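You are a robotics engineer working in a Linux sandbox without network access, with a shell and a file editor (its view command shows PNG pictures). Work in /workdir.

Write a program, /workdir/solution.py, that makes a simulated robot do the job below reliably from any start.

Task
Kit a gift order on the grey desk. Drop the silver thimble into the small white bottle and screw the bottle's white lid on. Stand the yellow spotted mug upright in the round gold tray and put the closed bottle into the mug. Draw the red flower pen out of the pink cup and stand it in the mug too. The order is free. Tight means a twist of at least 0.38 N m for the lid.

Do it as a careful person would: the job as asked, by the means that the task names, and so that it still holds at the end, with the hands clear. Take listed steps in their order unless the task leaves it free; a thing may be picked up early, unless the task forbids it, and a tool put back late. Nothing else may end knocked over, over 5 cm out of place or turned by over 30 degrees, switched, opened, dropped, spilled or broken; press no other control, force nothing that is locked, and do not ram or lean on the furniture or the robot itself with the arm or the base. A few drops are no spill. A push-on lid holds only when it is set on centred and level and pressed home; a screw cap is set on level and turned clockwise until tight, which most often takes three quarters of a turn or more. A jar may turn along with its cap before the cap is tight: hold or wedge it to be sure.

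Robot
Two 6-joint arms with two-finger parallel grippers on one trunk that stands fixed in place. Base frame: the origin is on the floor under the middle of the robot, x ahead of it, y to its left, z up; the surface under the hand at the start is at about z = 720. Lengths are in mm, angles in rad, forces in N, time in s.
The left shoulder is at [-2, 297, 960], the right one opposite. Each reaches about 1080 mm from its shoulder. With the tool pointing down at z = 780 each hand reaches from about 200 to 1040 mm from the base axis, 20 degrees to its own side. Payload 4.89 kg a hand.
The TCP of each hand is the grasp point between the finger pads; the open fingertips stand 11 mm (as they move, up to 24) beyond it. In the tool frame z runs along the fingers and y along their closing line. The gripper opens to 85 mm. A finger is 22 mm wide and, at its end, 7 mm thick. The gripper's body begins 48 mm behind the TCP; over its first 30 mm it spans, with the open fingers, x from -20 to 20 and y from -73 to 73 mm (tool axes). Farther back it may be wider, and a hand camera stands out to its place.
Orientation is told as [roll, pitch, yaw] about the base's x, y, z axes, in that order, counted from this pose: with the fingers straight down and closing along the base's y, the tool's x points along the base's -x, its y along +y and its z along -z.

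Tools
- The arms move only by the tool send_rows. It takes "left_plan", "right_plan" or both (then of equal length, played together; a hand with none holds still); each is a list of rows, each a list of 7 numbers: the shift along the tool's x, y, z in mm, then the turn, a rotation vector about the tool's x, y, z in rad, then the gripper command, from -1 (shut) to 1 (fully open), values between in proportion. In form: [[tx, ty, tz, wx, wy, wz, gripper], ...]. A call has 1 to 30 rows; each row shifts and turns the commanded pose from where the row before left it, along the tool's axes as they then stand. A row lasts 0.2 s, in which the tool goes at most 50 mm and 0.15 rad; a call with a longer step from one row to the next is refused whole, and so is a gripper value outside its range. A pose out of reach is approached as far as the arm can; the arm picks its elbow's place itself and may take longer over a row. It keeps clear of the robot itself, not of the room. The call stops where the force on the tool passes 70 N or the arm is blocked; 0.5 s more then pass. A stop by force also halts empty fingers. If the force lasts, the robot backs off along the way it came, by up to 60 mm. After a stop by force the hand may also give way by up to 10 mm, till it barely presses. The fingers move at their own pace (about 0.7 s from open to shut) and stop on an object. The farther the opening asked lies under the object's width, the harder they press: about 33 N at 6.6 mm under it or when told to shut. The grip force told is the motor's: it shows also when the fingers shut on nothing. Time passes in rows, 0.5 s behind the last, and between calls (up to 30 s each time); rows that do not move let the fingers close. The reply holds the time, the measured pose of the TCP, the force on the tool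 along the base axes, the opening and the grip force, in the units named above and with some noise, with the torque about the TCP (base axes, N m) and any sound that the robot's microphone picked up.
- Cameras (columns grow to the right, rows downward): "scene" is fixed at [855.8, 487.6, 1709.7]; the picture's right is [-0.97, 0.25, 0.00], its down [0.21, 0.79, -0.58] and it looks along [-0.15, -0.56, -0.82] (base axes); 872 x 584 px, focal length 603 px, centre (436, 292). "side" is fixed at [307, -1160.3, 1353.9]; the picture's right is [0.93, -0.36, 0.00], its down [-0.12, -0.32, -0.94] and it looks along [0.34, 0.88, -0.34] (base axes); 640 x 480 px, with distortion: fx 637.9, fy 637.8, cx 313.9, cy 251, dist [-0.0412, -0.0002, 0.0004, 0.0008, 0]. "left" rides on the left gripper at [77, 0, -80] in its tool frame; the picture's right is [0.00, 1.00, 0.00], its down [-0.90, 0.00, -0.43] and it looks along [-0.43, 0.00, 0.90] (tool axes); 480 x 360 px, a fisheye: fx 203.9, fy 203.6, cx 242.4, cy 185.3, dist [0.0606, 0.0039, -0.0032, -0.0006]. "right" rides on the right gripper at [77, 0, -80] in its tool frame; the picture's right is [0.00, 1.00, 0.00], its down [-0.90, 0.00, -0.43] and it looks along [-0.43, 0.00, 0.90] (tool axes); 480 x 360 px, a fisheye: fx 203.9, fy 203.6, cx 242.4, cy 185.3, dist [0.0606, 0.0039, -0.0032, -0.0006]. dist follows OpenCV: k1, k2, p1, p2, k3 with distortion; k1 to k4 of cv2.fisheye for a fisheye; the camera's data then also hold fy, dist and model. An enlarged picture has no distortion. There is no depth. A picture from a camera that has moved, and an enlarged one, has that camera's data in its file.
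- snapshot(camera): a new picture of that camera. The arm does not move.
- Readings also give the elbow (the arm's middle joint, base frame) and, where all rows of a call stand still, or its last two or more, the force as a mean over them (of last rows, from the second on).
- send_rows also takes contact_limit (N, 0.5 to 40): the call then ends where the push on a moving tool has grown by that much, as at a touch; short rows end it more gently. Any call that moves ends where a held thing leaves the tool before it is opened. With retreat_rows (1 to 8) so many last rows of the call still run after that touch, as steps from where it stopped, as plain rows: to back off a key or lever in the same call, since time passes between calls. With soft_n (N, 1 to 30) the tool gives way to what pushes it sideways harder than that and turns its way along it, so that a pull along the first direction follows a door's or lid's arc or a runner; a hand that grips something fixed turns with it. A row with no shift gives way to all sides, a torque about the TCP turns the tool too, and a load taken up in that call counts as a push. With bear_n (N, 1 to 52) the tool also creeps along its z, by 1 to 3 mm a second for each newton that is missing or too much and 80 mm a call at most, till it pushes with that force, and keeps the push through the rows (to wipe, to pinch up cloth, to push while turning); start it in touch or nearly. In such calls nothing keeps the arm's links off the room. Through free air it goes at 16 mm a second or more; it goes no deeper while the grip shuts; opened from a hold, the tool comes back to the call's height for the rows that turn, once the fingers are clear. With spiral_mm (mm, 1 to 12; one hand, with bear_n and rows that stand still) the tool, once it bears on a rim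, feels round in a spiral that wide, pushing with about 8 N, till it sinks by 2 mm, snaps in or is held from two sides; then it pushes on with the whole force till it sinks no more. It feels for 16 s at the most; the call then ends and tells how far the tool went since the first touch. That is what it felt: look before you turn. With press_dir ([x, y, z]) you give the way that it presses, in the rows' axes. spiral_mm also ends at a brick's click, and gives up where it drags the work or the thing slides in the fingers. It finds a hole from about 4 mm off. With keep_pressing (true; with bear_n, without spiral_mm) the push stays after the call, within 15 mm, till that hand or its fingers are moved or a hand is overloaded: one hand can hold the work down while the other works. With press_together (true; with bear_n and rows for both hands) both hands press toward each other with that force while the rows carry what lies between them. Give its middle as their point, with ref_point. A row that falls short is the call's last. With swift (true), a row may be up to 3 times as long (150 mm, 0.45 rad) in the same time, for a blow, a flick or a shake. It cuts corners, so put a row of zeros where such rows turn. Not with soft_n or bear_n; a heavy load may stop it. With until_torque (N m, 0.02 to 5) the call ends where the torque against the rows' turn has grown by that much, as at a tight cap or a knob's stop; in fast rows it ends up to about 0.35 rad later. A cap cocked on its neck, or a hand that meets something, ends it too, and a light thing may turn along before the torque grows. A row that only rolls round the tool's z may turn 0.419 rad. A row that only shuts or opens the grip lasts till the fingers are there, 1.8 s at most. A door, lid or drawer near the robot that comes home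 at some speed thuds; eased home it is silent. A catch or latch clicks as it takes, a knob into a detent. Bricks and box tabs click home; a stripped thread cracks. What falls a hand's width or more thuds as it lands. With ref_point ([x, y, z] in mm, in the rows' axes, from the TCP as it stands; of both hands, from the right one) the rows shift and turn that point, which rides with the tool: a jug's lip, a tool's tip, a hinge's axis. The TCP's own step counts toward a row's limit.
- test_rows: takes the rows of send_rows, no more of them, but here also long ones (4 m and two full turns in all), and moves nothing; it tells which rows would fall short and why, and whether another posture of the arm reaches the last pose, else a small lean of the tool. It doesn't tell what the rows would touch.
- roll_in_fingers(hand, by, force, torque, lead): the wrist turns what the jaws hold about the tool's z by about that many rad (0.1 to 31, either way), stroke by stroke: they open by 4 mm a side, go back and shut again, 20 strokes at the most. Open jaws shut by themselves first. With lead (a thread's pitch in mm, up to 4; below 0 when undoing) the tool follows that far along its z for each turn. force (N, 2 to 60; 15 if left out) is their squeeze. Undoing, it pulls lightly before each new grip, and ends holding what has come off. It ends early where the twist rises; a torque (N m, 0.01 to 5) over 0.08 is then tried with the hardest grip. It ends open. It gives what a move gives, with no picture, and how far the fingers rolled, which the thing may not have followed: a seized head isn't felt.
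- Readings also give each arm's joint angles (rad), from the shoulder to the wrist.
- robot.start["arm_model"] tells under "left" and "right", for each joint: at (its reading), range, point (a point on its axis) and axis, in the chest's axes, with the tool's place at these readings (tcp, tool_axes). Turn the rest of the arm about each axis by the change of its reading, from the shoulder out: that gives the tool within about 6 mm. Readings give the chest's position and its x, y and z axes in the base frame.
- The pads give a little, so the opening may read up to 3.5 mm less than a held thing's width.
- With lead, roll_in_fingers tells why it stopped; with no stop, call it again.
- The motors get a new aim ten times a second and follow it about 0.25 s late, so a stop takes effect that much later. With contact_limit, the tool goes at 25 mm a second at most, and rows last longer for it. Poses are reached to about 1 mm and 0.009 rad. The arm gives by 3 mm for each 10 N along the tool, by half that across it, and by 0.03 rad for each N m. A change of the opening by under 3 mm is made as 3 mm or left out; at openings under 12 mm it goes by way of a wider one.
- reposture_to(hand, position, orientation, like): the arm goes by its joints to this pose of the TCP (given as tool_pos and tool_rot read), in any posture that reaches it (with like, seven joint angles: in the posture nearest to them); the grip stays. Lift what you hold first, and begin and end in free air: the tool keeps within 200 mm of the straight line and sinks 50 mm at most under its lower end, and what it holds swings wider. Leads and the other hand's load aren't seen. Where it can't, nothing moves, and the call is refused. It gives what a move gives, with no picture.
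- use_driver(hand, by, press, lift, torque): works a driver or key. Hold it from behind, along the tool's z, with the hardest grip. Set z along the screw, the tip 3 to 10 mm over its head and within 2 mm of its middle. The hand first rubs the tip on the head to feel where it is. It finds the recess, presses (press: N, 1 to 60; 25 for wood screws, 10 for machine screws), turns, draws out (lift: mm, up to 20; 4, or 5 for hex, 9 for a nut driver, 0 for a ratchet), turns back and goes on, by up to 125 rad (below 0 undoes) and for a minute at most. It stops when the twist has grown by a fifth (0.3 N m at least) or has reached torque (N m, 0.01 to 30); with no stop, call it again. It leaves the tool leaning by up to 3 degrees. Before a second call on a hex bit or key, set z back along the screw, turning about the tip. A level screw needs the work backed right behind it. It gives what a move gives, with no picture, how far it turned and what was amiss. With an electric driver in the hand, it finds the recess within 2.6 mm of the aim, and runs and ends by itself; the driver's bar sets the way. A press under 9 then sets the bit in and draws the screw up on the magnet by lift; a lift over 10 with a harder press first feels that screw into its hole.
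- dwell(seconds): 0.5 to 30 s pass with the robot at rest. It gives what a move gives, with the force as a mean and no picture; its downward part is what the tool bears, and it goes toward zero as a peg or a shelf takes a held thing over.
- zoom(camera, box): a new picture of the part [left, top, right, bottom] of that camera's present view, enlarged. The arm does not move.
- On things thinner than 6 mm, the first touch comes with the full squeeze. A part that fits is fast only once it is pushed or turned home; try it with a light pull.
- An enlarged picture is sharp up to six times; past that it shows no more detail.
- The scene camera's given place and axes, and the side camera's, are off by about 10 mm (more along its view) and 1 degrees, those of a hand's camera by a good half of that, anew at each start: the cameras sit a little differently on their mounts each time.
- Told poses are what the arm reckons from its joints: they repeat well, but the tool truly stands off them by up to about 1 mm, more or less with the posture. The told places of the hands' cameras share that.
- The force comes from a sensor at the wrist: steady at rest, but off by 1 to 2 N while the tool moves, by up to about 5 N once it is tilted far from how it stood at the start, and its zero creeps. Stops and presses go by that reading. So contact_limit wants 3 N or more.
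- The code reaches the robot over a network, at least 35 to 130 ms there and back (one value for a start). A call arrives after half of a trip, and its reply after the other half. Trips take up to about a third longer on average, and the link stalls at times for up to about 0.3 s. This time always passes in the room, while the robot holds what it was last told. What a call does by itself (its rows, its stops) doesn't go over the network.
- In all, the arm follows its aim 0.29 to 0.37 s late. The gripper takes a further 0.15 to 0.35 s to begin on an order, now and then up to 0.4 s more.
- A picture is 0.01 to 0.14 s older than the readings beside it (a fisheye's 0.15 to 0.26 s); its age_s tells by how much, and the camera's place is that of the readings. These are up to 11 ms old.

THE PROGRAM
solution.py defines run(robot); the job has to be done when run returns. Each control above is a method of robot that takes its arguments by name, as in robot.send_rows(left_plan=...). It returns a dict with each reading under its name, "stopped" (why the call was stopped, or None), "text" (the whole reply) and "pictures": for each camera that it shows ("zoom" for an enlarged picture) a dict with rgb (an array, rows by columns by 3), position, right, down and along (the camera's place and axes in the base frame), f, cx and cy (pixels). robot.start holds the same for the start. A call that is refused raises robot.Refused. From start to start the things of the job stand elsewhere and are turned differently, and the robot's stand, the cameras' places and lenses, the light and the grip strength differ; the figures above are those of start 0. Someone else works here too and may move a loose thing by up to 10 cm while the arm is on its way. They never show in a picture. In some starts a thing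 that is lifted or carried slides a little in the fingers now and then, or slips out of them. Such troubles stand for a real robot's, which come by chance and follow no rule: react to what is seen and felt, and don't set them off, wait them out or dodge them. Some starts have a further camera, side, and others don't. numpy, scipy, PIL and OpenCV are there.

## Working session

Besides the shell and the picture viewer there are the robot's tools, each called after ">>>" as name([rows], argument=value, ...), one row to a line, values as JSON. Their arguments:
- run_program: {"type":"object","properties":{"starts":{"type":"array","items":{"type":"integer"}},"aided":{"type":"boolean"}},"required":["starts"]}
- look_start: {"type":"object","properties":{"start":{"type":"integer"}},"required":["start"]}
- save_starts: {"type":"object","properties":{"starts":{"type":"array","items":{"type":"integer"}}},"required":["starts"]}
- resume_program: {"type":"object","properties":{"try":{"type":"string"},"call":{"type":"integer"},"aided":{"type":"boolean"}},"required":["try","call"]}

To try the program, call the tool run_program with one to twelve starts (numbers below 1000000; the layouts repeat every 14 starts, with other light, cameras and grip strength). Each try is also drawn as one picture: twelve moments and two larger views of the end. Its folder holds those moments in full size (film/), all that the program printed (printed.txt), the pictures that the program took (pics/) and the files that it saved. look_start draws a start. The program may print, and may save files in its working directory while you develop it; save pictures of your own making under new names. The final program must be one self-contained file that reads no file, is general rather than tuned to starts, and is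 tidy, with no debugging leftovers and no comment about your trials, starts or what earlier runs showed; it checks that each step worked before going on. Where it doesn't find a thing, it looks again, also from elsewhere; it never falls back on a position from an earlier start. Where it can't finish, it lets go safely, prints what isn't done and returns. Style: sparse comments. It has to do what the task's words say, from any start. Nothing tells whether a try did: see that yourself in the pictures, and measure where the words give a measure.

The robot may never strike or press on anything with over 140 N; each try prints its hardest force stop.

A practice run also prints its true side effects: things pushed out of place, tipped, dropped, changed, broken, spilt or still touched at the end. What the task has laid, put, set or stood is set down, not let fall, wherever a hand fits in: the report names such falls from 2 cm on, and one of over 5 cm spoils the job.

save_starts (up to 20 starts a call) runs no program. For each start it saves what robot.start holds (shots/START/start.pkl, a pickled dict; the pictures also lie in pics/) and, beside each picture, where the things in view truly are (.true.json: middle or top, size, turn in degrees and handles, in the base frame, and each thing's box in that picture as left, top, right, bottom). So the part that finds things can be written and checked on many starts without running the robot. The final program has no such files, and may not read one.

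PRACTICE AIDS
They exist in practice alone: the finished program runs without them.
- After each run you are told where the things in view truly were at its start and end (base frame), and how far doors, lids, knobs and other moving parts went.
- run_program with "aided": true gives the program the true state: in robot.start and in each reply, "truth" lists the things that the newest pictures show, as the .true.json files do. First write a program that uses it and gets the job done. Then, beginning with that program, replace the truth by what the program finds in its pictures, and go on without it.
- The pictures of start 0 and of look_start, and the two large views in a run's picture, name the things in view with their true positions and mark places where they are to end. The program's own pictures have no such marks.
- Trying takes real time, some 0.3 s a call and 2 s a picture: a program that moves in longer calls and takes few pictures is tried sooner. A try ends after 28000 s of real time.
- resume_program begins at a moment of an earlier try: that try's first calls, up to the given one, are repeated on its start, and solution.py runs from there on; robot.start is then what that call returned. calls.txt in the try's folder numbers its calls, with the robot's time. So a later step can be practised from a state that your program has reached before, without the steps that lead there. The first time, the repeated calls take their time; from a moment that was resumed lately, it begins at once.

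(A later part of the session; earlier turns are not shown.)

```bash
sed -n 1,520p /workdir/solution.py
```

```text
"""Kit a gift order: thimble into the bottle, lid on, bottle and pen into the mug, mug into the tray.

The right hand does the fine work on the desk's extension, where both arms reach. The left hand
holds the bottle for screwing and carries the filled mug to the tray.
"""
from contextlib import suppress
from functools import partial
from itertools import product
from typing import NamedTuple

import cv2
import numpy as np
from scipy.ndimage import map_coordinates
from scipy.optimize import least_squares
from scipy.spatial.transform import Rotation

UP = np.array([0.0, 0.0, 1.0])
FLAT = 1 - UP
GROUND = np.eye(3)[:2]
TOOL_DOWN = np.diag([-1.0, 1.0, -1.0])
STILL = (0.0,) * 6
RNG = np.random.default_rng(0)

DESK_Z = 740.0
DESK_WIDTH = 257.0
PEN_RADIUS = 3.7


class Shape(NamedTuple):
    rings: tuple  # (radius, height) of the circles that make its outline
    tone: str  # the tone in which it stands out from the desk
    contrast: float
    top: tuple = ()  # an edge on its top: radius, and 1 if it is lighter inside or else -1
    base: float = DESK_Z
    lying: float = None  # if it lies on its side, the heading from its foot to its top

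    @property
    def radius(self):
        return max(self.rings)[0]

    @property
    def height(self):
        return self.rings[-1][1]

    def profile(self, count):
        """Points and outward normals round its outline as it lies, from the point under its middle."""
        side = np.array(self.rings)[:, ::-1] - [self.height / 2, 0]
        corners = np.r_[side, side[::-1] * [1, -1], side[:1]]
        lengths = np.r_[0, np.cumsum(norm(np.diff(corners, axis=0)))]
        marks = np.array([np.interp(np.linspace(0, lengths[-1], count + 1), lengths, part) for part in corners.T]).T
        along, across = (marks[1:] + marks[:-1]).T / 2
        arch = np.sqrt(np.maximum(np.interp(along, *side.T) ** 2 - across ** 2, 0))
        frame = level([self.lying, self.lying + np.pi / 2])
        points = np.c_[along, across] @ frame + (self.radius + arch[:, None]) * UP
        return points, unit(np.cross(UP, np.diff(marks, axis=0) @ frame))


SHAPES = {
    "thimble": Shape(((9.4, 1), (7.1, 18), (3.7, 22)), "warm", 0.05),
    "lid": Shape(((18.75, 0), (18.75, 14)), "light", 0.2, top=(18.75, 1)),
    "bottle": Shape(((21, 3), (21, 51), (15.2, 70)), "light", 0.18, top=(13.4, -1)),
    "closed bottle": Shape(((18, 0), (21, 3), (21, 51), (15.2, 56), (15.2, 59), (18.75, 60), (18.75, 73.5)),
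                           "light", 0.18, top=(18.75, 1)),
    "mug": Shape(((37.3, 0), (42, 110)), "warm", 0.5),
    "cup": Shape(((35.4, 0), (40, 110)), "pink", 0.2),
    "tray": Shape(((59, 0), (68.5, 18)), "warm", 0.4, base=DESK_Z + 2),
    "memo pad": Shape(((45, 22), (45, 24)), "warm", 0.5),
}


class Trouble(Exception):
    """A step went wrong in a way that another try may mend."""


class Lost(Trouble):
    """A thing is neither in the hand nor standing where it was looked for."""

    def __init__(self, text, name, place):
        super().__init__(text)
        self.name, self.place = name, at_height(place, DESK_Z)


class Crowded(Trouble):
    """There is no room for a hand at a thing."""

    def __init__(self, side, name):
        super().__init__(f"no room for the {side} hand at the {name}")
        self.name = name


class Halt(Exception):
    """An arm was stopped or fell short, so the move is not to be tried again."""


# ---------------------------------------------------------------- geometry

def norm(v):
    return np.linalg.norm(v, axis=-1)


def unit(v):
    return v / norm(v)[..., None]


def level(heading):
    heading = np.asarray(heading, float)
    return np.stack([np.cos(heading), np.sin(heading), 0 * heading], -1)


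def heading_of(v):
    return np.arctan2(v[1], v[0])


def around(count):
    return level(np.arange(count) * 2 * np.pi / count)


def square(reach, step):
    return step * np.array(list(product(np.arange(-(reach // step), reach // step + 1), repeat=2)))


def at_height(point, z):
    return np.r_[point[:2], z, point[3:]]


def axes_of(pose):
    """Tool axes of a pose, which is a position, a tilt from straight down about x and y, and a heading."""
    turn = Rotation.from_rotvec(pose[..., 3:] * UP) * Rotation.from_rotvec(pose[..., 3:] * FLAT)
    return turn.as_matrix() @ TOOL_DOWN


def pose_of(position, axes):
    turn = Rotation.from_matrix(axes @ TOOL_DOWN)
    z, w = turn.as_quat()[2:]
    heading = 2 * np.arctan2(z * np.copysign(1, w), abs(w))
    return np.r_[position, (Rotation.from_rotvec(-heading * UP) * turn).as_rotvec()[:2], heading]


def pose_at(position, heading=0.0, lean=0.0):
    return np.r_[position, 0, -lean, heading]


def shifted(pose, by):
    return pose + np.r_[by, 0, 0, 0]


def backed(pose, by):
    return shifted(pose, -by * axes_of(pose)[:, 2])


def between(start, goal, pace, turn):
    steps = max(norm(goal[:3] - start[:3]) / pace, abs(goal[3:] - start[3:]).sum() / turn, 1)
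    return np.linspace(start, goal, int(np.ceil(steps)) + 1)


# ---------------------------------------------------------------- seeing

class Camera:
    """A hand's camera; `fix` is a shift and a turn that correct its told place and axes."""

    def __init__(self, data, fix):
        self.data = data
        axes = np.array([data["right"], data["down"], data["along"]], float).T
        self.eye = np.array(data["position"], float) + axes @ fix[:3]
        self.axes = axes @ Rotation.from_rotvec(fix[3:]).as_matrix()

    def pixels(self, points):
        data = self.data
        x, y, z = np.moveaxis((points - self.eye) @ self.axes, -1, 0)
        if data.get("model") == "fisheye":
            off = np.hypot(x, y) + 1e-9
            angle = np.arctan2(off, z)
            scale = angle * np.polyval([*data["dist"][::-1], 1], angle ** 2) / off
        else:
            scale = 1 / np.maximum(z, 1e-6)
        return data["cx"] + data["f"] * x * scale, data["cy"] + data.get("fy", data["f"]) * y * scale


class View(Camera):
    """A picture, read in log tones so that contrasts do not depend on light or colour cast."""

    def __init__(self, picture, fix):
        super().__init__(picture, fix)
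        smooth = cv2.GaussianBlur(picture["rgb"].astype(np.float32), (0, 0), 0.7)
        warm = np.log(smooth + 8) @ np.float32([0.5, 0.5, -1])
        clipped = np.clip((smooth - 235) / 20, 0, 1) ** 2  # such highlights are brighter than they read
        r, g, b = np.log(smooth + 8 + 60 * clipped).transpose(2, 0, 1)
        red = r - np.maximum(g, b)
        self.tones = dict(light=(r + g + b) / 3, warm=warm, red=red, pink=red - np.maximum(0, warm - 0.3))
        self.washed_out = clipped.min(2).mean() > 0.05

    def tone(self, name, points):
        u, v = self.pixels(points)
        return map_coordinates(self.tones[name], [v, u], order=1, cval=np.nan)

    def fall(self, name, points, across):
        """By how much a tone falls across these points; 0 outside the picture."""
        return np.nan_to_num(self.tone(name, points - across) - self.tone(name, points + across))

    def edges(self, shape, feet, count, margin):
        """The fall of tone, in units of its contrast, round a thing's outline and its top's edge."""
        if shape.lying is not None:
            lines = [shape.profile(count)]
        else:
            radius, height = np.array(shape.rings, float).T
            normals, offset = around(count), feet - self.eye
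            spread = ((offset @ normals.T)[..., None] + radius) / np.maximum(-offset[..., 2, None, None] - height, 1)
            ring = spread.argmax(-1)[..., None]
            lines = [(radius[ring] * normals + height[ring] * UP, normals)]
            if shape.top:
                lines.append((shape.top[0] * normals + shape.height * UP, shape.top[1] * normals))
        falls = np.array([self.fall(shape.tone, feet[..., None, :] + points, margin * outward)
                          for points, outward in lines]) / shape.contrast
        return falls * (falls < 9)

    def match(self, shape, feet, margin):
        """How well a shape matches at each of these feet, from -1 to 1."""
        return np.clip(self.edges(shape, feet, 20, margin), -1, 1).max(0).mean(-1)

    def fit(self, shape, foot, free_height=False):
        """Snap a shape to the edges near it; gives its foot and the share of its outline that is seen."""
        slack = max(0.5 + shape.radius / 50, 1.2 * norm(foot - self.eye) / self.data["f"])
        ray = (foot + shape.height * UP - self.eye) / shape.radius * free_height
        for margin in np.geomspace(2 + shape.radius / 12, slack, 10):
            noise = RNG.normal(0, margin / 2, (120, 3))
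            feet = foot + noise * FLAT + noise[:, 2:] * ray / 2
            score = sum(np.tanh(self.edges(shape, feet, 48, m) / 2).sum((0, 2)) for m in (margin, margin / 2))
            foot = feet[np.argsort(-score)[:10]].mean(0)
        return foot, np.mean(self.edges(shape, foot, 72, slack).max(0) > 0.5)

    def candidates(self, shape, near, reach, free_height=False, plane=GROUND, allowed=None):
        """The best few fits of a shape at allowed places within reach of a point, best first."""
        margin = 2.5 + shape.radius / 12
        feet = near + square(reach, margin) @ plane
        score, fits = self.match(shape, feet, margin), []
        if allowed:
            score[~allowed(feet)] = -1
        while len(fits) < 4 and score.max() > 0.3:
            best = feet[score.argmax()]
            foot, seen = self.fit(shape, best, free_height)
            fits.append((foot, seen * (abs(foot[2] - near[2]) < 28)))
            score[norm(feet - best) < 3 * margin] = -1
        return sorted(fits, key=lambda fit: -fit[1])

    def fallen(self, shape, spots):
        """The best fit of a shape on its side with its middle over one of these spots: place, score and heading."""
        def fit(heading):
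            lying = shape._replace(lying=heading)
            return *self.fit(lying, spots[self.match(lying, spots, 4).argmax()]), heading

        def best(headings):
            return max(map(fit, headings), key=lambda found: found[1])

        rough = best(np.radians(np.arange(0, 360, 12)))[2]
        return best(rough + np.radians([end + turn for end in (0, 180) for turn in range(-8, 9, 2)]))

    def filled(self, foot):
        """Whether something shows against the plain inside of the open bottle, seen from above."""
        grid = square(11, 1.5)
        mouth = foot + SHAPES["bottle"].height * UP + grid[norm(grid) < 11.5] @ GROUND
        low, high = np.percentile(self.tone("light", mouth) + 10 * self.tone("warm", mouth), [15, 88])
        return high - low > 1.15

    def hollow(self, foot):
        """Whether there is a dark hollow where the top of a lid standing here would be."""
        top, normals = foot + SHAPES["lid"].height * UP, around(24)
        return np.median(self.fall("light", top + 14 * normals, -3.3 * normals)) > 0.12

    def handle(self, foot):
        """The heading of a mug's handle, if it shows."""
        def warmth(headings):
            arc = [foot + radius * level(headings) + z * UP for radius, z in ((62, 90), (69, 72), (69, 55))]
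            return self.tone("warm", np.array(arc))

        headings = np.radians(np.arange(0, 360, 2))
        ridge = warmth(headings) - np.maximum(warmth(headings - 0.2), warmth(headings + 0.2))
        score = np.nan_to_num(np.clip(ridge, 0, 1)).mean(0)
        score += (np.roll(score, 1) + np.roll(score, -1)) / 2
        return headings[score.argmax()] if score.max() > 0.5 else None

    def desk(self, near):
        """The near corner and the heading of the desk's extension, by its edges against the carpet."""
        edges = ([(0, v, -1, 0) for v in np.linspace(15, DESK_WIDTH - 15, 12)]
                 + [(u, 0, 0, -1) for u in np.linspace(15, 125, 9)]
                 + [(u, DESK_WIDTH, 0, 1) for u in np.linspace(10, 60, 4)])
        edges, corner, heading, score = np.array(edges), near, -np.pi / 4, 0
        for reach, margin, turn in ((180, 8, 0.25), (12, 2.5, 0.05)):
            corners, fits = corner + square(reach, margin) @ GROUND, []
            for angle in heading + np.linspace(-turn, turn, 11):
                frame = level([angle, angle + np.pi / 2])
                fall = -self.fall("red", corners[:, None] + edges[:, :2] @ frame, margin * edges[:, 2:] @ frame)
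                scores = np.tanh(fall / 0.6).mean(1)
                fits.append((scores.max(), corners[scores.argmax()], angle))
            score, corner, heading = max(fits, key=lambda fit: fit[0])
        return corner, heading, score

    def streak(self, points, axis, margin):
        """How much redder than both its sides a pen's shaft through these points would be."""
        side = unit(np.cross(points - self.eye, axis))
        inner, outer = max(PEN_RADIUS - margin, 0), PEN_RADIUS + margin
        one, other = (np.tanh(self.fall("red", points + way * (outer + inner) / 2, way * (outer - inner) / 2) / 0.8)
                      for way in (side, -side))
        return (2 * np.minimum(one, other) + one + other) / 4

    def pen_tip(self, near, axis, score):
        """Where a shaft that shows with this score ends."""
        points = near + np.arange(-40, 90)[:, None] * axis
        return points[np.cumsum(score / 2 - self.streak(points, axis, 2.5)).argmax()]


def fit_pen(views, line, ranges, stations):
    """The pen's tip, axis and score. `line` turns lengths from these ranges into the tip and a higher point."""
    def scores(guesses, margin):
        tips, tops = line(*guesses.T[..., None])
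        axes = unit(tops - tips)[:, None]
        return np.mean([view.streak(tips[:, None] + stations[:, None] * axes, axes, margin) for view in views], (0, 2))

    guesses = np.array(list(product(*ranges)), float)
    for margin in np.geomspace(4, 1.3, 20):
        best = guesses[np.argsort(-scores(guesses, margin))[:12]]
        guesses = RNG.normal(np.repeat(best, 40, 0), margin / 3)
    tip, top = line(*best.mean(0))
    return tip, unit(top - tip), scores(best, 2.5).mean()


def fit_lying_pen(view, near, reach):
    """The tip, axis and score of the pen where it lies on the desk within reach of a point."""
    def line(x, y, arc):
        middle, axis = near + x * level(0) + y * level(np.pi / 2) + 8 * UP, level(np.squeeze(arc) / 70)
        return middle - 75 * axis, middle

    span = range(-reach, reach + 1, 6)
    tip, axis, score = fit_pen([view], line, (span, span, range(0, 220, 5)), np.linspace(8, 142, 12))
    along = np.arange(-50, 200)
    points, side = tip + along[:, None] * axis, np.cross(UP, axis)
    bulge = np.min([np.maximum(*(view.fall(tone, points + 13 * way, 7 * way) for tone in ("light", "red")))
                    for way in (side, -side)], 0)
    flower = along[np.convolve(np.clip(bulge, 0, 0.3), np.ones(31), "same").argmax()]
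    tip, axis = tip + flower * axis, axis * np.sign(flower - 75.5)
    tip = tip - 170 * axis
    return view.pen_tip(tip, axis, score), axis, score


def solve_camera(sightings, height):
    """The camera fix under which these (view, point) sightings agree, the point seen, and the worst misfit."""
    def misfit(x):
        errors = [x[:3] / 8, x[3:6] / 0.015]
        for view, point in sightings:
            seen = (point - view.eye) @ view.axes
            error = Rotation.from_rotvec(-x[3:6]).apply((np.r_[x[6:], height] - view.eye) @ view.axes - x[:3]) - seen
            depth = error @ unit(seen)
            errors += [(error - depth * unit(seen)) / 0.3, [depth / 2.5]]
        return np.concatenate(errors)

    solved = least_squares(misfit, np.r_[np.zeros(6), sightings[0][1][:2]], x_scale="jac")
    return solved.x[:6], np.r_[solved.x[6:], height], abs(solved.fun[6:]).max()


# ---------------------------------------------------------------- moving

class Load(NamedTuple):
    name: str
    foot: np.ndarray  # in the tool's frame
    width: float


class Hand:
    def __init__(self, robot, side, readings):
        self.robot, self.side, self.readings = robot, side, readings
        self.base = np.array(robot.start["arm_model"][side]["point"][0]) + readings["chest position"]
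        self.command = float(np.clip(self.width / 42.5 - 1, -1, 1))
        self.load = None
        self.fix, self.calibrated = np.zeros(6), False
        self.lens = robot.start["pictures"][side]
        axes = axes_of(self.pose)
        self.mount = {key: np.array(self.lens[key]) @ axes for key in ("right", "down", "along")}
        self.mount_point = (self.lens["position"] - self.pose[:3]) @ axes

    def reading(self, name):
        return np.array(self.readings[f"{self.side}_{name}"], float)

    @property
    def pose(self):
        turn = Rotation.from_euler("xyz", self.reading("tool_rot"))
        return pose_of(self.reading("tool_pos"), turn.as_matrix() @ TOOL_DOWN)

    @property
    def width(self):
        return float(self.reading("grip_width"))

    @property
    def twist(self):
        return self.reading("ft_torque")[2]

    def held_foot(self, pose):
        return pose[..., :3] + axes_of(pose) @ self.load.foot

    def bringing(self, foot, pose):
        """The pose, turned like the given one, that has the held thing's foot at a point."""
        return shifted(pose, foot - self.held_foot(pose))

    def play(self, rows, **limits):
        """Send rows; gives whether one of the limits ended them."""
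        plan = [[*map(float, row), self.command] for row in rows]
        reply = self.robot.send_rows(**{f"{self.side}_plan": plan}, **limits)
        self.readings.update(reply)
        why = reply["stopped"] or ""
        if self.load and ("left the tool" in why or self.width < self.load.width / 4):
            name, place, self.load = self.load.name, self.held_foot(self.pose), None
            raise Lost(f"the {name} slipped out of the {self.side} hand", name, place)
        if why and "asked" not in why and "spiral_mm" not in limits:
            raise Halt(f"the {self.side} hand {why}")
        return bool(why)

    def move(self, goal, pace=40, turn=0.14, **limits):
        """Go straight to a pose and settle there; gives whether one of the limits ended the move."""
        for _ in range(3):
            path = between(self.pose, goal, pace, turn)
            axes = axes_of(path)
            rows = [np.r_[step @ before, Rotation.from_matrix(before.T @ after).as_rotvec()]
                    for step, before, after in zip(np.diff(path[:, :3], axis=0), axes, axes[1:])] + [STILL] * 2
            for first in range(0, len(rows), 30):
                if self.play(rows[first:first + 30], **limits):
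                    return True
            if not limits and self.reading("contact_force")[2] > 14:
                self.ease_off()
            if norm((goal - self.pose)[:3]) < 0.7 and norm((goal - self.pose)[3:]) < 0.012:
                break
        if norm((goal - self.pose)[:3]) > 4:
            raise Halt(f"the {self.side} hand does not reach {goal[:3].round()}")
        return False

    def ground_load(self):
        """Note that the load now stands on the desk, however it has slid in the fingers."""
        foot = at_height(self.held_foot(self.pose), DESK_Z)
        self.load = self.load._replace(foot=(foot - self.pose[:3]) @ axes_of(self.pose))

    def ease_off(self):
        """Lift the hand off what it bears on. A load that was carried low has slid down onto the desk."""
        if self.load and self.held_foot(self.pose)[2] < DESK_Z + 35:
            self.ground_load()
        self.play([np.r_[15 * UP @ axes_of(self.pose), 0, 0, 0]] * 2)
        raise Trouble(f"the {self.side} hand came to bear on something")

    def feel(self, goal, limit=5):
        return self.move(goal, pace=4, contact_limit=limit)

    def rise(self, by, **limits):
        return self.move(shifted(self.pose, by * UP), pace=20, **limits)

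    def grip(self, opening):
        self.load, self.command = None, opening / 42.5 - 1
        self.play([STILL])

    def take(self, name, foot, width):
        """Shut the fingers on a thing of about that width."""
        opening = self.width
        self.grip(0)
        if abs(self.width - width) > 4:
            self.grip(min(opening, 85))
            raise Trouble(f"the {self.side} hand missed the {name}")
        self.load = Load(name, (foot - self.pose[:3]) @ axes_of(self.pose), self.width)

    def station(self, point, distance, heading=0.0, lean=0.0):
        """The pose from which the camera sees a point at that distance, looking along the fingers."""
        pose = pose_at(point, heading, lean)
        return self.in_reach(shifted(pose, -axes_of(pose) @ (self.mount_point + distance * UP)))

    def in_reach(self, pose):
        while norm(self.wrist_joints(pose)[0] - self.base) > 795:
            pose = shifted(pose, 5 * unit(self.base - pose[:3]) * FLAT)
        return pose

    def snapshot(self):
        return View(self.robot.snapshot(camera=self.side)["pictures"][self.side], self.fix)

    def look(self, point, radius):
        """An enlarged picture of what lies within a radius of a point."""
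        axes = axes_of(self.pose)
        told = {key: axes @ axis for key, axis in self.mount.items()}
        camera = Camera({**self.lens, **told, "position": self.pose[:3] + axes @ self.mount_point}, self.fix)
        middle = np.array(camera.pixels(point))
        half = max(25, self.lens["f"] * np.arctan(radius / norm(point - camera.eye)))
        size = self.lens["rgb"].shape[1::-1]
        low, high = np.clip(middle - half, 0, size), np.clip(middle + half, 0, size)
        if min(high - low) < 20:
            return self.snapshot()
        reply = self.robot.zoom(camera=self.side, box=[int(edge) for edge in (*low, *high)])
        return View(reply["pictures"]["zoom"], self.fix)

    def looks(self, point, radius):
        """An enlarged picture and, if that is washed out, wider ones, for which the camera exposes anew."""
        view = self.look(point, radius)
        yield view
        if view.washed_out:
            yield self.look(point, 2.5 * radius)
            yield self.snapshot()

    def wrist_joints(self, poses):
        """The middles of the inner wrist joint and of the forearm's end."""
        along = axes_of(poses)[..., 2]
        wrist = poses[..., :3] - 242 * along
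        sideways = unit(np.cross(UP, wrist - self.base))
        wrist -= 100 * unit(np.cross(along, sideways))
        return wrist, wrist + 127 * np.sign(self.base[1]) * sideways

    def gaps(self, poses, opening, points):
        """For each pose, the least gap between points and the hand, its wrist and its load."""
        half = opening / 2
        boxes = np.array([[(-11, half, 5), (11, half + 9, 24)],  # fingertips; y counts to either side
                          [(-11, half, -20), (11, half + 14, 5)],
                          [(-19, 0, -50), (19, half + 31, -22)],
                          [(-20, 0, -100), (20, 73, -48)],
                          [(-54, 0, -290), (50, 50, -85)],
                          [(40, 0, -116), (98, 13, -84)]])
        axes = axes_of(poses)
        local = (points - poses[:, None, :3]) @ axes
        local[..., 1] = abs(local[..., 1])
        gaps = []
        for low, high in boxes:
```

```bash
sed -n 520,1000p /workdir/solution.py
```

```text
        for low, high in boxes:
            out = np.maximum(low - local, local - high)
            gaps.append(norm(np.maximum(out, 0)) + np.minimum(out.max(-1), 0))
        gaps += [norm(points - joint[:, None]) - 65 for joint in self.wrist_joints(poses)]
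        if self.load:
            offset = points - self.held_foot(poses)[:, None]
            radius = SHAPES[self.load.name].radius if self.load.name in SHAPES else PEN_RADIUS
            gaps.append(np.maximum(norm(offset[..., :2]) - radius, -2 * offset[..., 2]))
        return np.min(gaps, (0, 2))


# ---------------------------------------------------------------- the job

class Pen(NamedTuple):
    vessel: str
    tip: np.ndarray  # from the vessel's foot
    axis: np.ndarray


class Grasp(NamedTuple):
    height: float  # of the TCP over the thing's foot
    opening: float
    width: float


GRASPS = {
    "thimble": Grasp(30, 42, 16.5),
    "lid": Grasp(26, 58, 37.2),
    "bottle": Grasp(56, 60, 39),
    "closed bottle": Grasp(86, 58, 37.4),
    "mug": Grasp(108, 26, 6),
}
PARK = {"left": pose_at([420, 330, 1060]), "right": pose_at([470, -390, 1060])}
# Camera stations to search from: x, y, heading, lean.
STATIONS = {
    "right": ((620, -170, 0, 0), (830, -310, 0, 0.3), (730, -70, 0, 0), (570, -230, 0.5, 0), (800, -420, -0.4, 0.3)),
    "left": ((880, 70, -0.3, 0.45), (780, -40, -0.5, 0.3), (880, 200, 0, 0.45), (640, -100, -0.5, 0)),
}
# Preferred places on the extension: along it from its free end, and across it from its near edge.
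BOTTLE_SPOT, LID_SPOT, MUG_SPOT, TIPPING_SPOT = (135, 70), (190, 205), (110, 198), (90, 110)
PEN_GRASP, PEN_DEPTH, PEN_LEAN = 127.5, 14, np.radians(75)
TIGHT, TIGHT_ENOUGH = 0.47, 0.41  # the twist aimed at, and the least that will do if the fingers slip
SEAT = 62.5  # the height of the lid's rim over the bottle's foot when it is set on
TRIES = 7


def pen_pinch(point, axis, approach, lean):
    """The pose that pinches the pen's shaft at a point, coming from one side and leaning toward its tip."""
    across = unit(np.cross(axis, approach))
    along = np.sin(lean) * np.cross(across, axis) - np.cos(lean) * axis
    return pose_of(point - PEN_DEPTH * along, np.c_[np.cross(across, along), across, along])


class Job:
    def __init__(self, robot):
        readings = dict(robot.start)
        self.left, self.right = Hand(robot, "left", readings), Hand(robot, "right", readings)
        self.feet = {}
        self.handle = self.pen = self.corner = self.heading = self.mug_home = None
        self.turned = 0.0  # how far the lid is screwed on
        self.roomy_side = None  # of the mug, once the bottle stands in it

    # ------------------------------------------------------------ what is where

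    def on_desk(self, u, v):
        return self.corner + u * level(self.heading) + v * level(self.heading + np.pi / 2)

    def desk_place(self, points):
        return np.moveaxis((points - self.corner) @ level([self.heading, self.heading + np.pi / 2]).T, -1, 0)

    def on_extension(self, points):
        u, v = self.desk_place(points)
        return (0 < u) & (u < 500) & (0 < v) & (v < DESK_WIDTH + 150 * (u < 340))

    def vacant(self, name, points):
        """Whether a thing could be at these points of the extension, where no other is known to be."""
        clear = [norm((points - foot)[..., :2]) > SHAPES[other].radius + 8 for other, foot in self.feet.items()
                 if other != name]
        return np.all([self.on_extension(points), *clear], 0)

    def obstacles(self, skip=()):
        parts = [np.zeros((1, 3))]
        for name, foot in self.feet.items():
            if name not in skip:
                shape = SHAPES[name]
                radii = (57, 49, 41) if name == "memo pad" else (shape.radius,)
                parts += [foot + radius * around(24) + z * UP
                          for radius, z in product(radii, np.arange(shape.height, 5, -25))]
        if self.handle is not None and "handle" not in skip:
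            arc = ((50, 102), (62, 97), (74, 78), (74, 50), (58, 25))
            parts.append([self.feet["mug"] + radius * level(self.handle) + z * UP for radius, z in arc])
        if self.pen and self.pen.vessel in self.feet and "pen" not in skip:
            tip, axis = self.feet[self.pen.vessel] + self.pen.tip, self.pen.axis
            for along, radius in ((115, 4), (128, 4), (141, 4), (158, 13), (175, 14), (194, 10)):
                parts.append(tip + along * axis + radius * around(6))
        return np.concatenate(parts)

    def sight(self, hand, name, near, reach=25, least=0.55):
        """Look closely for a thing that stands near a point; gives its foot or None."""
        shape = SHAPES[name]
        if name == "mug" and "tray" in self.feet and norm((near - self.feet["tray"])[:2]) < 60:
            shape = shape._replace(tone="light", contrast=0.25)  # yellow does not stand out against gold
        for view in hand.looks(near + shape.height / 2 * UP, np.hypot(shape.radius, shape.height / 3) + reach + 5):
            fits = view.candidates(shape, near, reach, free_height=not hand.calibrated)
            if fits and fits[0][1] >= least:
                break
        else:
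            return None
        foot = at_height(fits[0][0], near[2])
        if name == "mug" and (handle := view.handle(foot)) is not None:
            self.handle = handle
        return foot

    def lookouts(self, hand, names):
        """Poses to search from, each with the point to search around. A load stays low and level."""
        known = [at_height(self.feet[name], DESK_Z) for name in names if name in self.feet]
        if hand.load:
            shifts = ((0, 0, 0), (-60, -100, 20), (-60, 100, 20), (-140, 0, 40))
            return [(shifted(hand.pose, shift), middle) for middle in known for shift in shifts]
        stations = [(*middle[:2], 0, 0.3) for middle in known] + list(STATIONS[hand.side])
        return [(hand.station(np.array([x, y, DESK_Z]), 340, heading, lean), np.array([x, y, DESK_Z]))
                for x, y, heading, lean in stations]

    def spot(self, hand, view, name, middle):
        """Look closely at what may be a thing in a wide view; gives whether it was found."""
        shape = SHAPES[name]
        allowed = partial(self.vacant, name) if self.corner is not None and shape.radius < 25 else None
        fits = view.candidates(shape, at_height(middle, shape.base), 250, not hand.calibrated, allowed=allowed)
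        for near in [at_height(foot, shape.base) for foot, seen in fits[:3] if seen > 0.45]:
            if (foot := self.sight(hand, name, near, 12, 0.6 if hand.load else 0.7)) is not None:
                self.feet[name] = foot
                return True
        return False

    def search(self, hand, *names):
        """Look for things from one station after another."""
        missing = names
        for pose, middle in self.lookouts(hand, names):
            self.travel(hand, pose)
            for view in hand.looks(middle, 250):
                missing = [name for name in missing if not self.spot(hand, view, name, middle)]
                if not missing:
                    return
        raise Lost(f"did not find the {missing[0]}", missing[0], self.feet.get(missing[0], middle))

    def confirm(self, hand, name, tolerance=6, least=0.55):
        """Measure a thing anew; gives whether it still is where it was."""
        known = self.feet[name]
        foot = self.sight(hand, name, known, least=least)
        if foot is None:
            self.search(hand, name)
            return False
        self.feet[name] = foot
        return norm(foot - known) < tolerance

    def calibrate(self, hand):
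        """Find how a hand's camera truly sits, from several views of the lid."""
        shape, sightings = SHAPES["lid"], []
        hand.fix, hand.calibrated = np.zeros(6), False
        if "lid" not in self.feet:
            self.search(hand, "lid")
        foot, facing = self.feet["lid"], heading_of(self.feet["lid"] - hand.base)
        for ahead, aside, z, turn in ((0, 70, 990, 0), (-110, 0, 900, 0), (0, 0, 900, -1.5), (0, 0, 900, 1.5),
                                      (20, -70, 900, 0)):
            heading = facing + turn
            place = foot + ahead * level(heading) + aside * level(heading + np.pi / 2)
            self.travel(hand, hand.in_reach(pose_at(at_height(place, z), heading)))
            view = hand.look(foot + 10 * UP, 42)
            fits = view.candidates(shape, foot, 25, free_height=True)
            if fits and fits[0][1] > 0.7:
                sightings.append((view, fits[0][0] + shape.height * UP))
        if len(sightings) >= 4:
            fix, top, misfit = solve_camera(sightings, DESK_Z + shape.height)
            if misfit < 5:
                hand.fix, hand.calibrated, self.feet["lid"] = fix, True, at_height(top, DESK_Z)
                return
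        del self.feet["lid"]
        raise Trouble(f"the {hand.side} camera's views of the lid do not agree")

    def find_desk(self):
        """Find the edges of the desk's extension; gives the view that shows them."""
        for x, y, heading, lean in STATIONS["right"]:
            self.travel(self.right, self.right.station(np.array([x, y, DESK_Z]), 340, heading, lean))
            view = self.right.snapshot()
            corner, heading, score = view.desk(np.array([470, -120, DESK_Z]))
            if score > 0.33:
                self.corner, self.heading = corner, heading
                return view
        raise Trouble("did not find the desk's edges")

    def find_pad(self, view):
        spots = np.array([self.on_desk(u, v) for u in range(40, 480, 6) for v in range(30, 230, 6)])
        spots = spots[norm(spots - self.feet["mug"]) > 85]
        scores = view.match(SHAPES["memo pad"], spots, 12)
        if scores.max() > 0.6:
            self.feet["memo pad"] = spots[scores > scores.max() - 0.05].mean(0)

    def find_pen(self, views, vessel):
        """Find the pen where it stands in the cup or the mug."""
        foot = self.feet[vessel]

        def line(low, high, radius):
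            low, high = level(np.squeeze(low) / 28), level(np.squeeze(high) / 30)
            return foot + 28 * low + 5 * UP, foot + radius * high + 110 * UP

        ranges = range(0, 176, 6), range(0, 188, 3), (29, 33)
        tip, axis, score = fit_pen(views, line, ranges, np.linspace(50, 145, 20))
        if score < 0.25:
            raise Lost(f"did not find the pen in the {vessel}", "pen", foot)
        self.pen = Pen(vessel, tip - foot, axis)

    def view_vessel(self, vessel):
        """Views of the cup or the mug from above and from the side, once it stays put."""
        for _ in range(4):
            top, views = self.feet[vessel] + 100 * UP, []
            for heading, lean in ((-2.3, 0), (-1.2, 0.7)):
                self.travel(self.right, self.right.station(top, 235, heading, lean))
                views.append(self.right.look(top, 100))
            if self.confirm(self.right, vessel):
                return views
        raise Trouble(f"the {vessel} does not stay put")

    def overlook(self, place, height, radius):
        """A view from straight above a place, with the fingers out of the way."""
        self.right.grip(85)
        self.travel(self.right, self.right.station(place, height, heading_of(place - self.right.base)))
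        return self.right.look(place, radius)

    def thimble_is_in(self):
        hand = self.right
        for _ in range(3):
            mouth = self.feet["bottle"] + SHAPES["bottle"].height * UP
            self.travel(hand, hand.station(mouth, 170, heading_of(mouth - hand.base) + 1.5))
            if self.confirm(hand, "bottle"):
                break
        return hand.look(mouth, 30).filled(self.feet["bottle"])

    def gauge(self, hand, least=4.5):
        """Measure how the held thing sits in the fingers; gives whether it has slid by that much at least."""
        name, foot, axes = hand.load.name, hand.held_foot(hand.pose), axes_of(hand.pose)
        if name in ("thimble", "mug"):
            return False
        shape = SHAPES[name]
        view = hand.look(foot + 0.7 * shape.height * UP, shape.radius + 25)
        fits = view.candidates(shape, foot, 12, free_height=True, plane=axes.T[::2])
        fits = [(seen - 0.008 * norm(place - foot), place) for place, seen in fits if norm(place - foot) < 18]
        score, place = max(fits, key=lambda fit: fit[0], default=(0, foot))
        if score < 0.5 or norm(place - foot) < least:
            return False
        hand.load = hand.load._replace(foot=(place - hand.pose[:3]) @ axes * [1, 0, 1])
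        return True

    def gauge_pen(self):
        """Measure with the left camera how the pen hangs from the right hand; gives its axis."""
        hand = self.right
        axes, tip = axes_of(hand.pose), hand.held_foot(hand.pose)
        pinch = hand.pose[:3] + PEN_DEPTH * axes[:, 2]
        ahead = unit(np.cross(axes[:, 1], UP))
        view = self.left.look((tip + pinch) / 2, 110)
        tip, axis, score = fit_pen([view], lambda low, high: (tip + low * ahead, pinch + high * ahead),
                                   (range(-90, 91, 3), range(-12, 13, 3)), np.linspace(15, 110, 14))
        tip = view.pen_tip(tip, axis, score)
        if score < 0.3:
            raise Trouble("did not see the pen in the right hand")
        hand.load = hand.load._replace(foot=(tip - hand.pose[:3]) @ axes)
        return axis

    # ------------------------------------------------------------ getting about

    def travel(self, hand, goal, pace=40):
        """Go to a pose by the lowest and shortest way that keeps clear of things."""
        start, held = hand.pose, hand.load and hand.load.name
        skip = ("mug", "handle", "pen") if held == "mug" else (held,)
        points, middle, ways = self.obstacles(skip), (start + goal) / 2, []
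        side = level(heading_of(goal - start) + np.pi / 2)
        for lift in (0, 25, 60, 120, 200):
            z = (max if hand.load else min)(start[2], goal[2]) + lift
            for detour in (0, 40, -40, 80, -80) if hand.load else (0,):
                corners = [at_height(pose, max(pose[2], z)) for pose in (start, shifted(middle, detour * side), goal)]
                poses = np.concatenate([between(a, b, 15, 0.15) for a, b in zip(corners, corners[1:])])
                crowding = np.maximum(0, 14 - hand.gaps(poses, hand.width, points))
                ways.append(((crowding ** 2).sum() + lift + abs(detour) / 4, corners if detour else corners[::2]))
            if min(cost for cost, _ in ways) < lift + 25:
                break
        for pose in (*min(ways, key=lambda way: way[0])[1], goal):
            if abs(pose - hand.pose) @ [1, 1, 1, 100, 100, 100] > 2 or pose is goal:
                hand.move(pose, pace)

    def park(self, hand):
        self.travel(hand, PARK[hand.side])

    def roomiest(self, hand, poses, opening, skip):
        """Of these poses, in order of preference, the first with room around the hand."""
        gaps = hand.gaps(np.array(poses), opening, self.obstacles(skip))
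        if gaps.max() < 0:
            raise Crowded(hand.side, skip[0])
        return poses[np.argmax(np.minimum(gaps, 14) - 0.3 * np.arange(len(poses)))]

    def free_spot(self, spot, room, skip):
        """The place on the extension nearest to a preferred one that has room around it."""
        spots = np.array([self.on_desk(u, v) for u in range(60, 300, 5) for v in range(55, 206, 5)])
        gaps = norm((spots[:, None] - self.obstacles(skip))[..., :2]).min(1)
        return spots[np.argmin(norm(spots - self.on_desk(*spot)) + 10 * np.maximum(0, room - gaps))]

    def rim_grasps(self, hand):
        """Ways to pinch the mug's wall: upright from the near side, or with the left hand leaning for reach."""
        foot, grasps = self.feet["mug"], []
        for turn in (0, 0.25, -0.25, 0.5, -0.5):
            if hand is self.right:
                grasps.append((np.pi / 2 + turn, 0, 1))
            else:
                grasps += [(heading_of(self.feet["tray"] - hand.base) + turn, 0.5, way) for way in (1, -1)]
        poses = []
        for heading, lean, way in grasps:
            outward = way * level(heading + np.pi / 2)
            taper = Rotation.from_rotvec(0.043 * np.cross(UP, outward)).as_matrix()
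            place = foot + 38.5 * outward - 12 * lean * level(heading) + (GRASPS["mug"].height + 4 * lean) * UP
            poses.append(pose_of(place, taper @ axes_of(pose_at(place, heading, lean))))
        return poses

    def pick(self, hand, name, heading=0.0):
        """Take a standing thing from above, looking again just before."""
        if hand.load and hand.load.name == name:
            return
        self.put_aside(hand)
        grasp = GRASPS[name]
        hand.grip(grasp.opening)

        def plan():
            if name == "lid" and self.left.load and self.lid_clearance() < -10:
                raise Crowded(hand.side, name)
            place = self.feet[name] + grasp.height * UP
            turns = (0, 0.4, -0.4, 0.8, -0.8, 1.2, -1.2, 1.55, 0.2, -0.2, 0.6, -0.6, 1.0, -1.0, 1.4, -1.4)
            poses = self.rim_grasps(hand) if name == "mug" else [pose_at(place, heading + turn) for turn in turns]
            return self.roomiest(hand, poses, grasp.opening, (name,))

        for _ in range(5):
            pose = plan()
            self.travel(hand, at_height(pose, self.feet[name][2] + SHAPES[name].height + 65))
            if self.confirm(hand, name) and norm((plan() - pose)[3:]) < 0.1:
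                break
        else:
            raise Trouble(f"the {name} does not stay put")
        pose = plan()
        hand.move(at_height(pose, self.feet[name][2] + SHAPES[name].height + 36))
        if hand.feel(pose, 6):
            raise Trouble(f"the {hand.side} hand met something on its way down to the {name}")
        hand.take(name, self.feet[name], grasp.width)

    def set_down(self, hand, z):
        """Lower the held thing until it stands at about that height, and note where that is."""
        name, foot = hand.load.name, hand.held_foot(hand.pose)
        touched = hand.feel(hand.bringing(at_height(foot, z - 18), hand.pose), 4)
        foot = hand.held_foot(hand.pose)
        if not touched or foot[2] > z + 20:
            raise Trouble(f"the {name} did not come to stand where it should")
        self.feet[name] = at_height(foot, z)

    def shift(self, hand, name, place):
        """Carry a thing low over the desk to another place, set it down and let go."""
        self.pick(hand, name)
        self.travel(hand, hand.bringing(place + 18 * UP, hand.pose), pace=20)
        self.set_down(hand, place[2])
        hand.grip(GRASPS[name].opening)
        hand.move(at_height(hand.pose, place[2] + SHAPES[name].height + 65), pace=15)
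        if not self.confirm(hand, name, 15):
            raise Trouble(f"the {name} is not where it was set down")

    def draw_in(self, hand):
        """Carry a thing that was taken near an edge of the desk inward before it is lifted."""
        foot = hand.held_foot(hand.pose)
        u, v = self.desk_place(foot)
        if min(u, v) < 90 and foot[2] < DESK_Z + 25:
            spot = self.free_spot((max(u, 110), max(v, 110)), 85, (hand.load.name,))
            self.travel(hand, hand.bringing(spot + 18 * UP, hand.pose), pace=20)

    def put_aside(self, hand):
        if hand.load:
            self.shift(hand, hand.load.name, self.free_spot(TIPPING_SPOT, 90, (hand.load.name,)))

    def bring_over(self, hand, target, pose, clearance, offset=0):
        """Bring the held thing over a target, look at that again, and go down to just above it."""
        def over(height):
            return hand.bringing(self.feet[target] + offset + (SHAPES[target].height + height) * UP, pose)

        for height in (clearance, *[max(clearance, 20)] * 3):
            self.travel(hand, over(height), pace=25)
            if self.confirm(hand, target):
                self.gauge(hand, 2.5)
                hand.move(over(min(height, 12)), pace=20)
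                if self.gauge(hand):
                    hand.move(over(12))
                return
        raise Trouble(f"the {target} does not stay put")

    def check_target(self, hand, target):
        """A last look before letting go."""
        if self.sight(hand, target, self.feet[target], 6, 0.35) is None:
            raise Trouble(f"the {target} is no longer under the {hand.load.name}")

    # ------------------------------------------------------------ the steps

    def survey(self):
        for hand in (self.right, self.left):
            if not hand.calibrated:
                self.park(self.left if hand is self.right else self.right)
                self.calibrate(hand)
        self.search(self.left, "tray")
        self.park(self.left)
        view = self.find_desk()
        self.search(self.right, "thimble", "bottle", "mug", "cup")
        self.find_pad(view)
        self.mug_home = self.feet["mug"]

    def drop_thimble(self):
        hand = self.right
        if "thimble" not in self.feet:
            return
        self.pick(hand, "thimble")
        self.draw_in(hand)
        self.bring_over(hand, "bottle", hand.pose, 62)
        mouth, over = self.feet["bottle"] + SHAPES["bottle"].height * UP, hand.pose
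        # The thimble may have slid along the fingers' faces, so feel for the mouth that way.
        for offset in (0, -5, 5, -10, 10):
            pose = shifted(over, offset * level(over[5]))
            hand.move(pose)
            hand.feel(at_height(pose, mouth[2] + 25.5), 3.5)
            if hand.pose[2] < mouth[2] + 27:
                break
            hand.move(pose)
        else:
            raise Trouble("the thimble does not go into the bottle's mouth")
        self.check_target(hand, "bottle")
        hand.grip(30)
        hand.rise(60)
        if not self.thimble_is_in():
            raise Lost("the thimble is not in the bottle", "thimble", mouth)
        del self.feet["thimble"]

    def lid_clearance(self):
        """How far the lid is from where the left hand, holding the bottle, would hinder the right one."""
        u, v = self.desk_place(self.feet["lid"])
        on_neck = self.feet["lid"][2] > DESK_Z + SEAT / 2
        return 0 if on_neck else min(u - 100, np.hypot(u - BOTTLE_SPOT[0], v - BOTTLE_SPOT[1]) - 135)

    def hold_bottle(self):
        left, right = self.left, self.right
        if left.load:
            return
        self.put_aside(right)
        # A mug that was moved to make room goes back, out of the left hand's way.
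        if min(norm(self.feet[name] - self.mug_home) for name in ("mug", "lid", "bottle")) > 80:
            self.shift(right, "mug", self.mug_home)
        self.confirm(right, "lid")
        if self.lid_clearance() < 0:
            self.shift(right, "lid", self.free_spot(LID_SPOT, 70, ("lid",)))
        spot = self.free_spot(BOTTLE_SPOT, 110, ("bottle",))
        if norm(self.feet["bottle"] - spot) > 20:
            self.shift(right, "bottle", spot)
        left.grip(66)
        for _ in range(4):
            foot = self.feet["bottle"]
            self.travel(right, pose_at(at_height(foot, 990), self.heading))
            poses = [pose_at(foot - 8 * level(heading) + 32 * UP, heading, np.radians(55))
                     for heading in self.heading + np.array([0, 0.25, -0.25, 0.5, -0.5])]
            pose = self.roomiest(left, poses, 66, ("bottle",))
            self.travel(left, backed(pose, 130))
            left.move(backed(pose, 65))
            if self.confirm(right, "bottle"):
                break
            left.move(backed(pose, 130))
        else:
            raise Trouble("the bottle does not stay put")
        if left.feel(shifted(pose, self.feet["bottle"] - foot), 6):
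            raise Trouble("the left hand met something on its way to the bottle")
        left.take("bottle", self.feet["bottle"], 39)
        self.travel(right, right.station(foot + 70 * UP, 200, pose[5]))
        self.confirm(right, "bottle")

    def release_bottle(self):
        self.left.grip(66)
```

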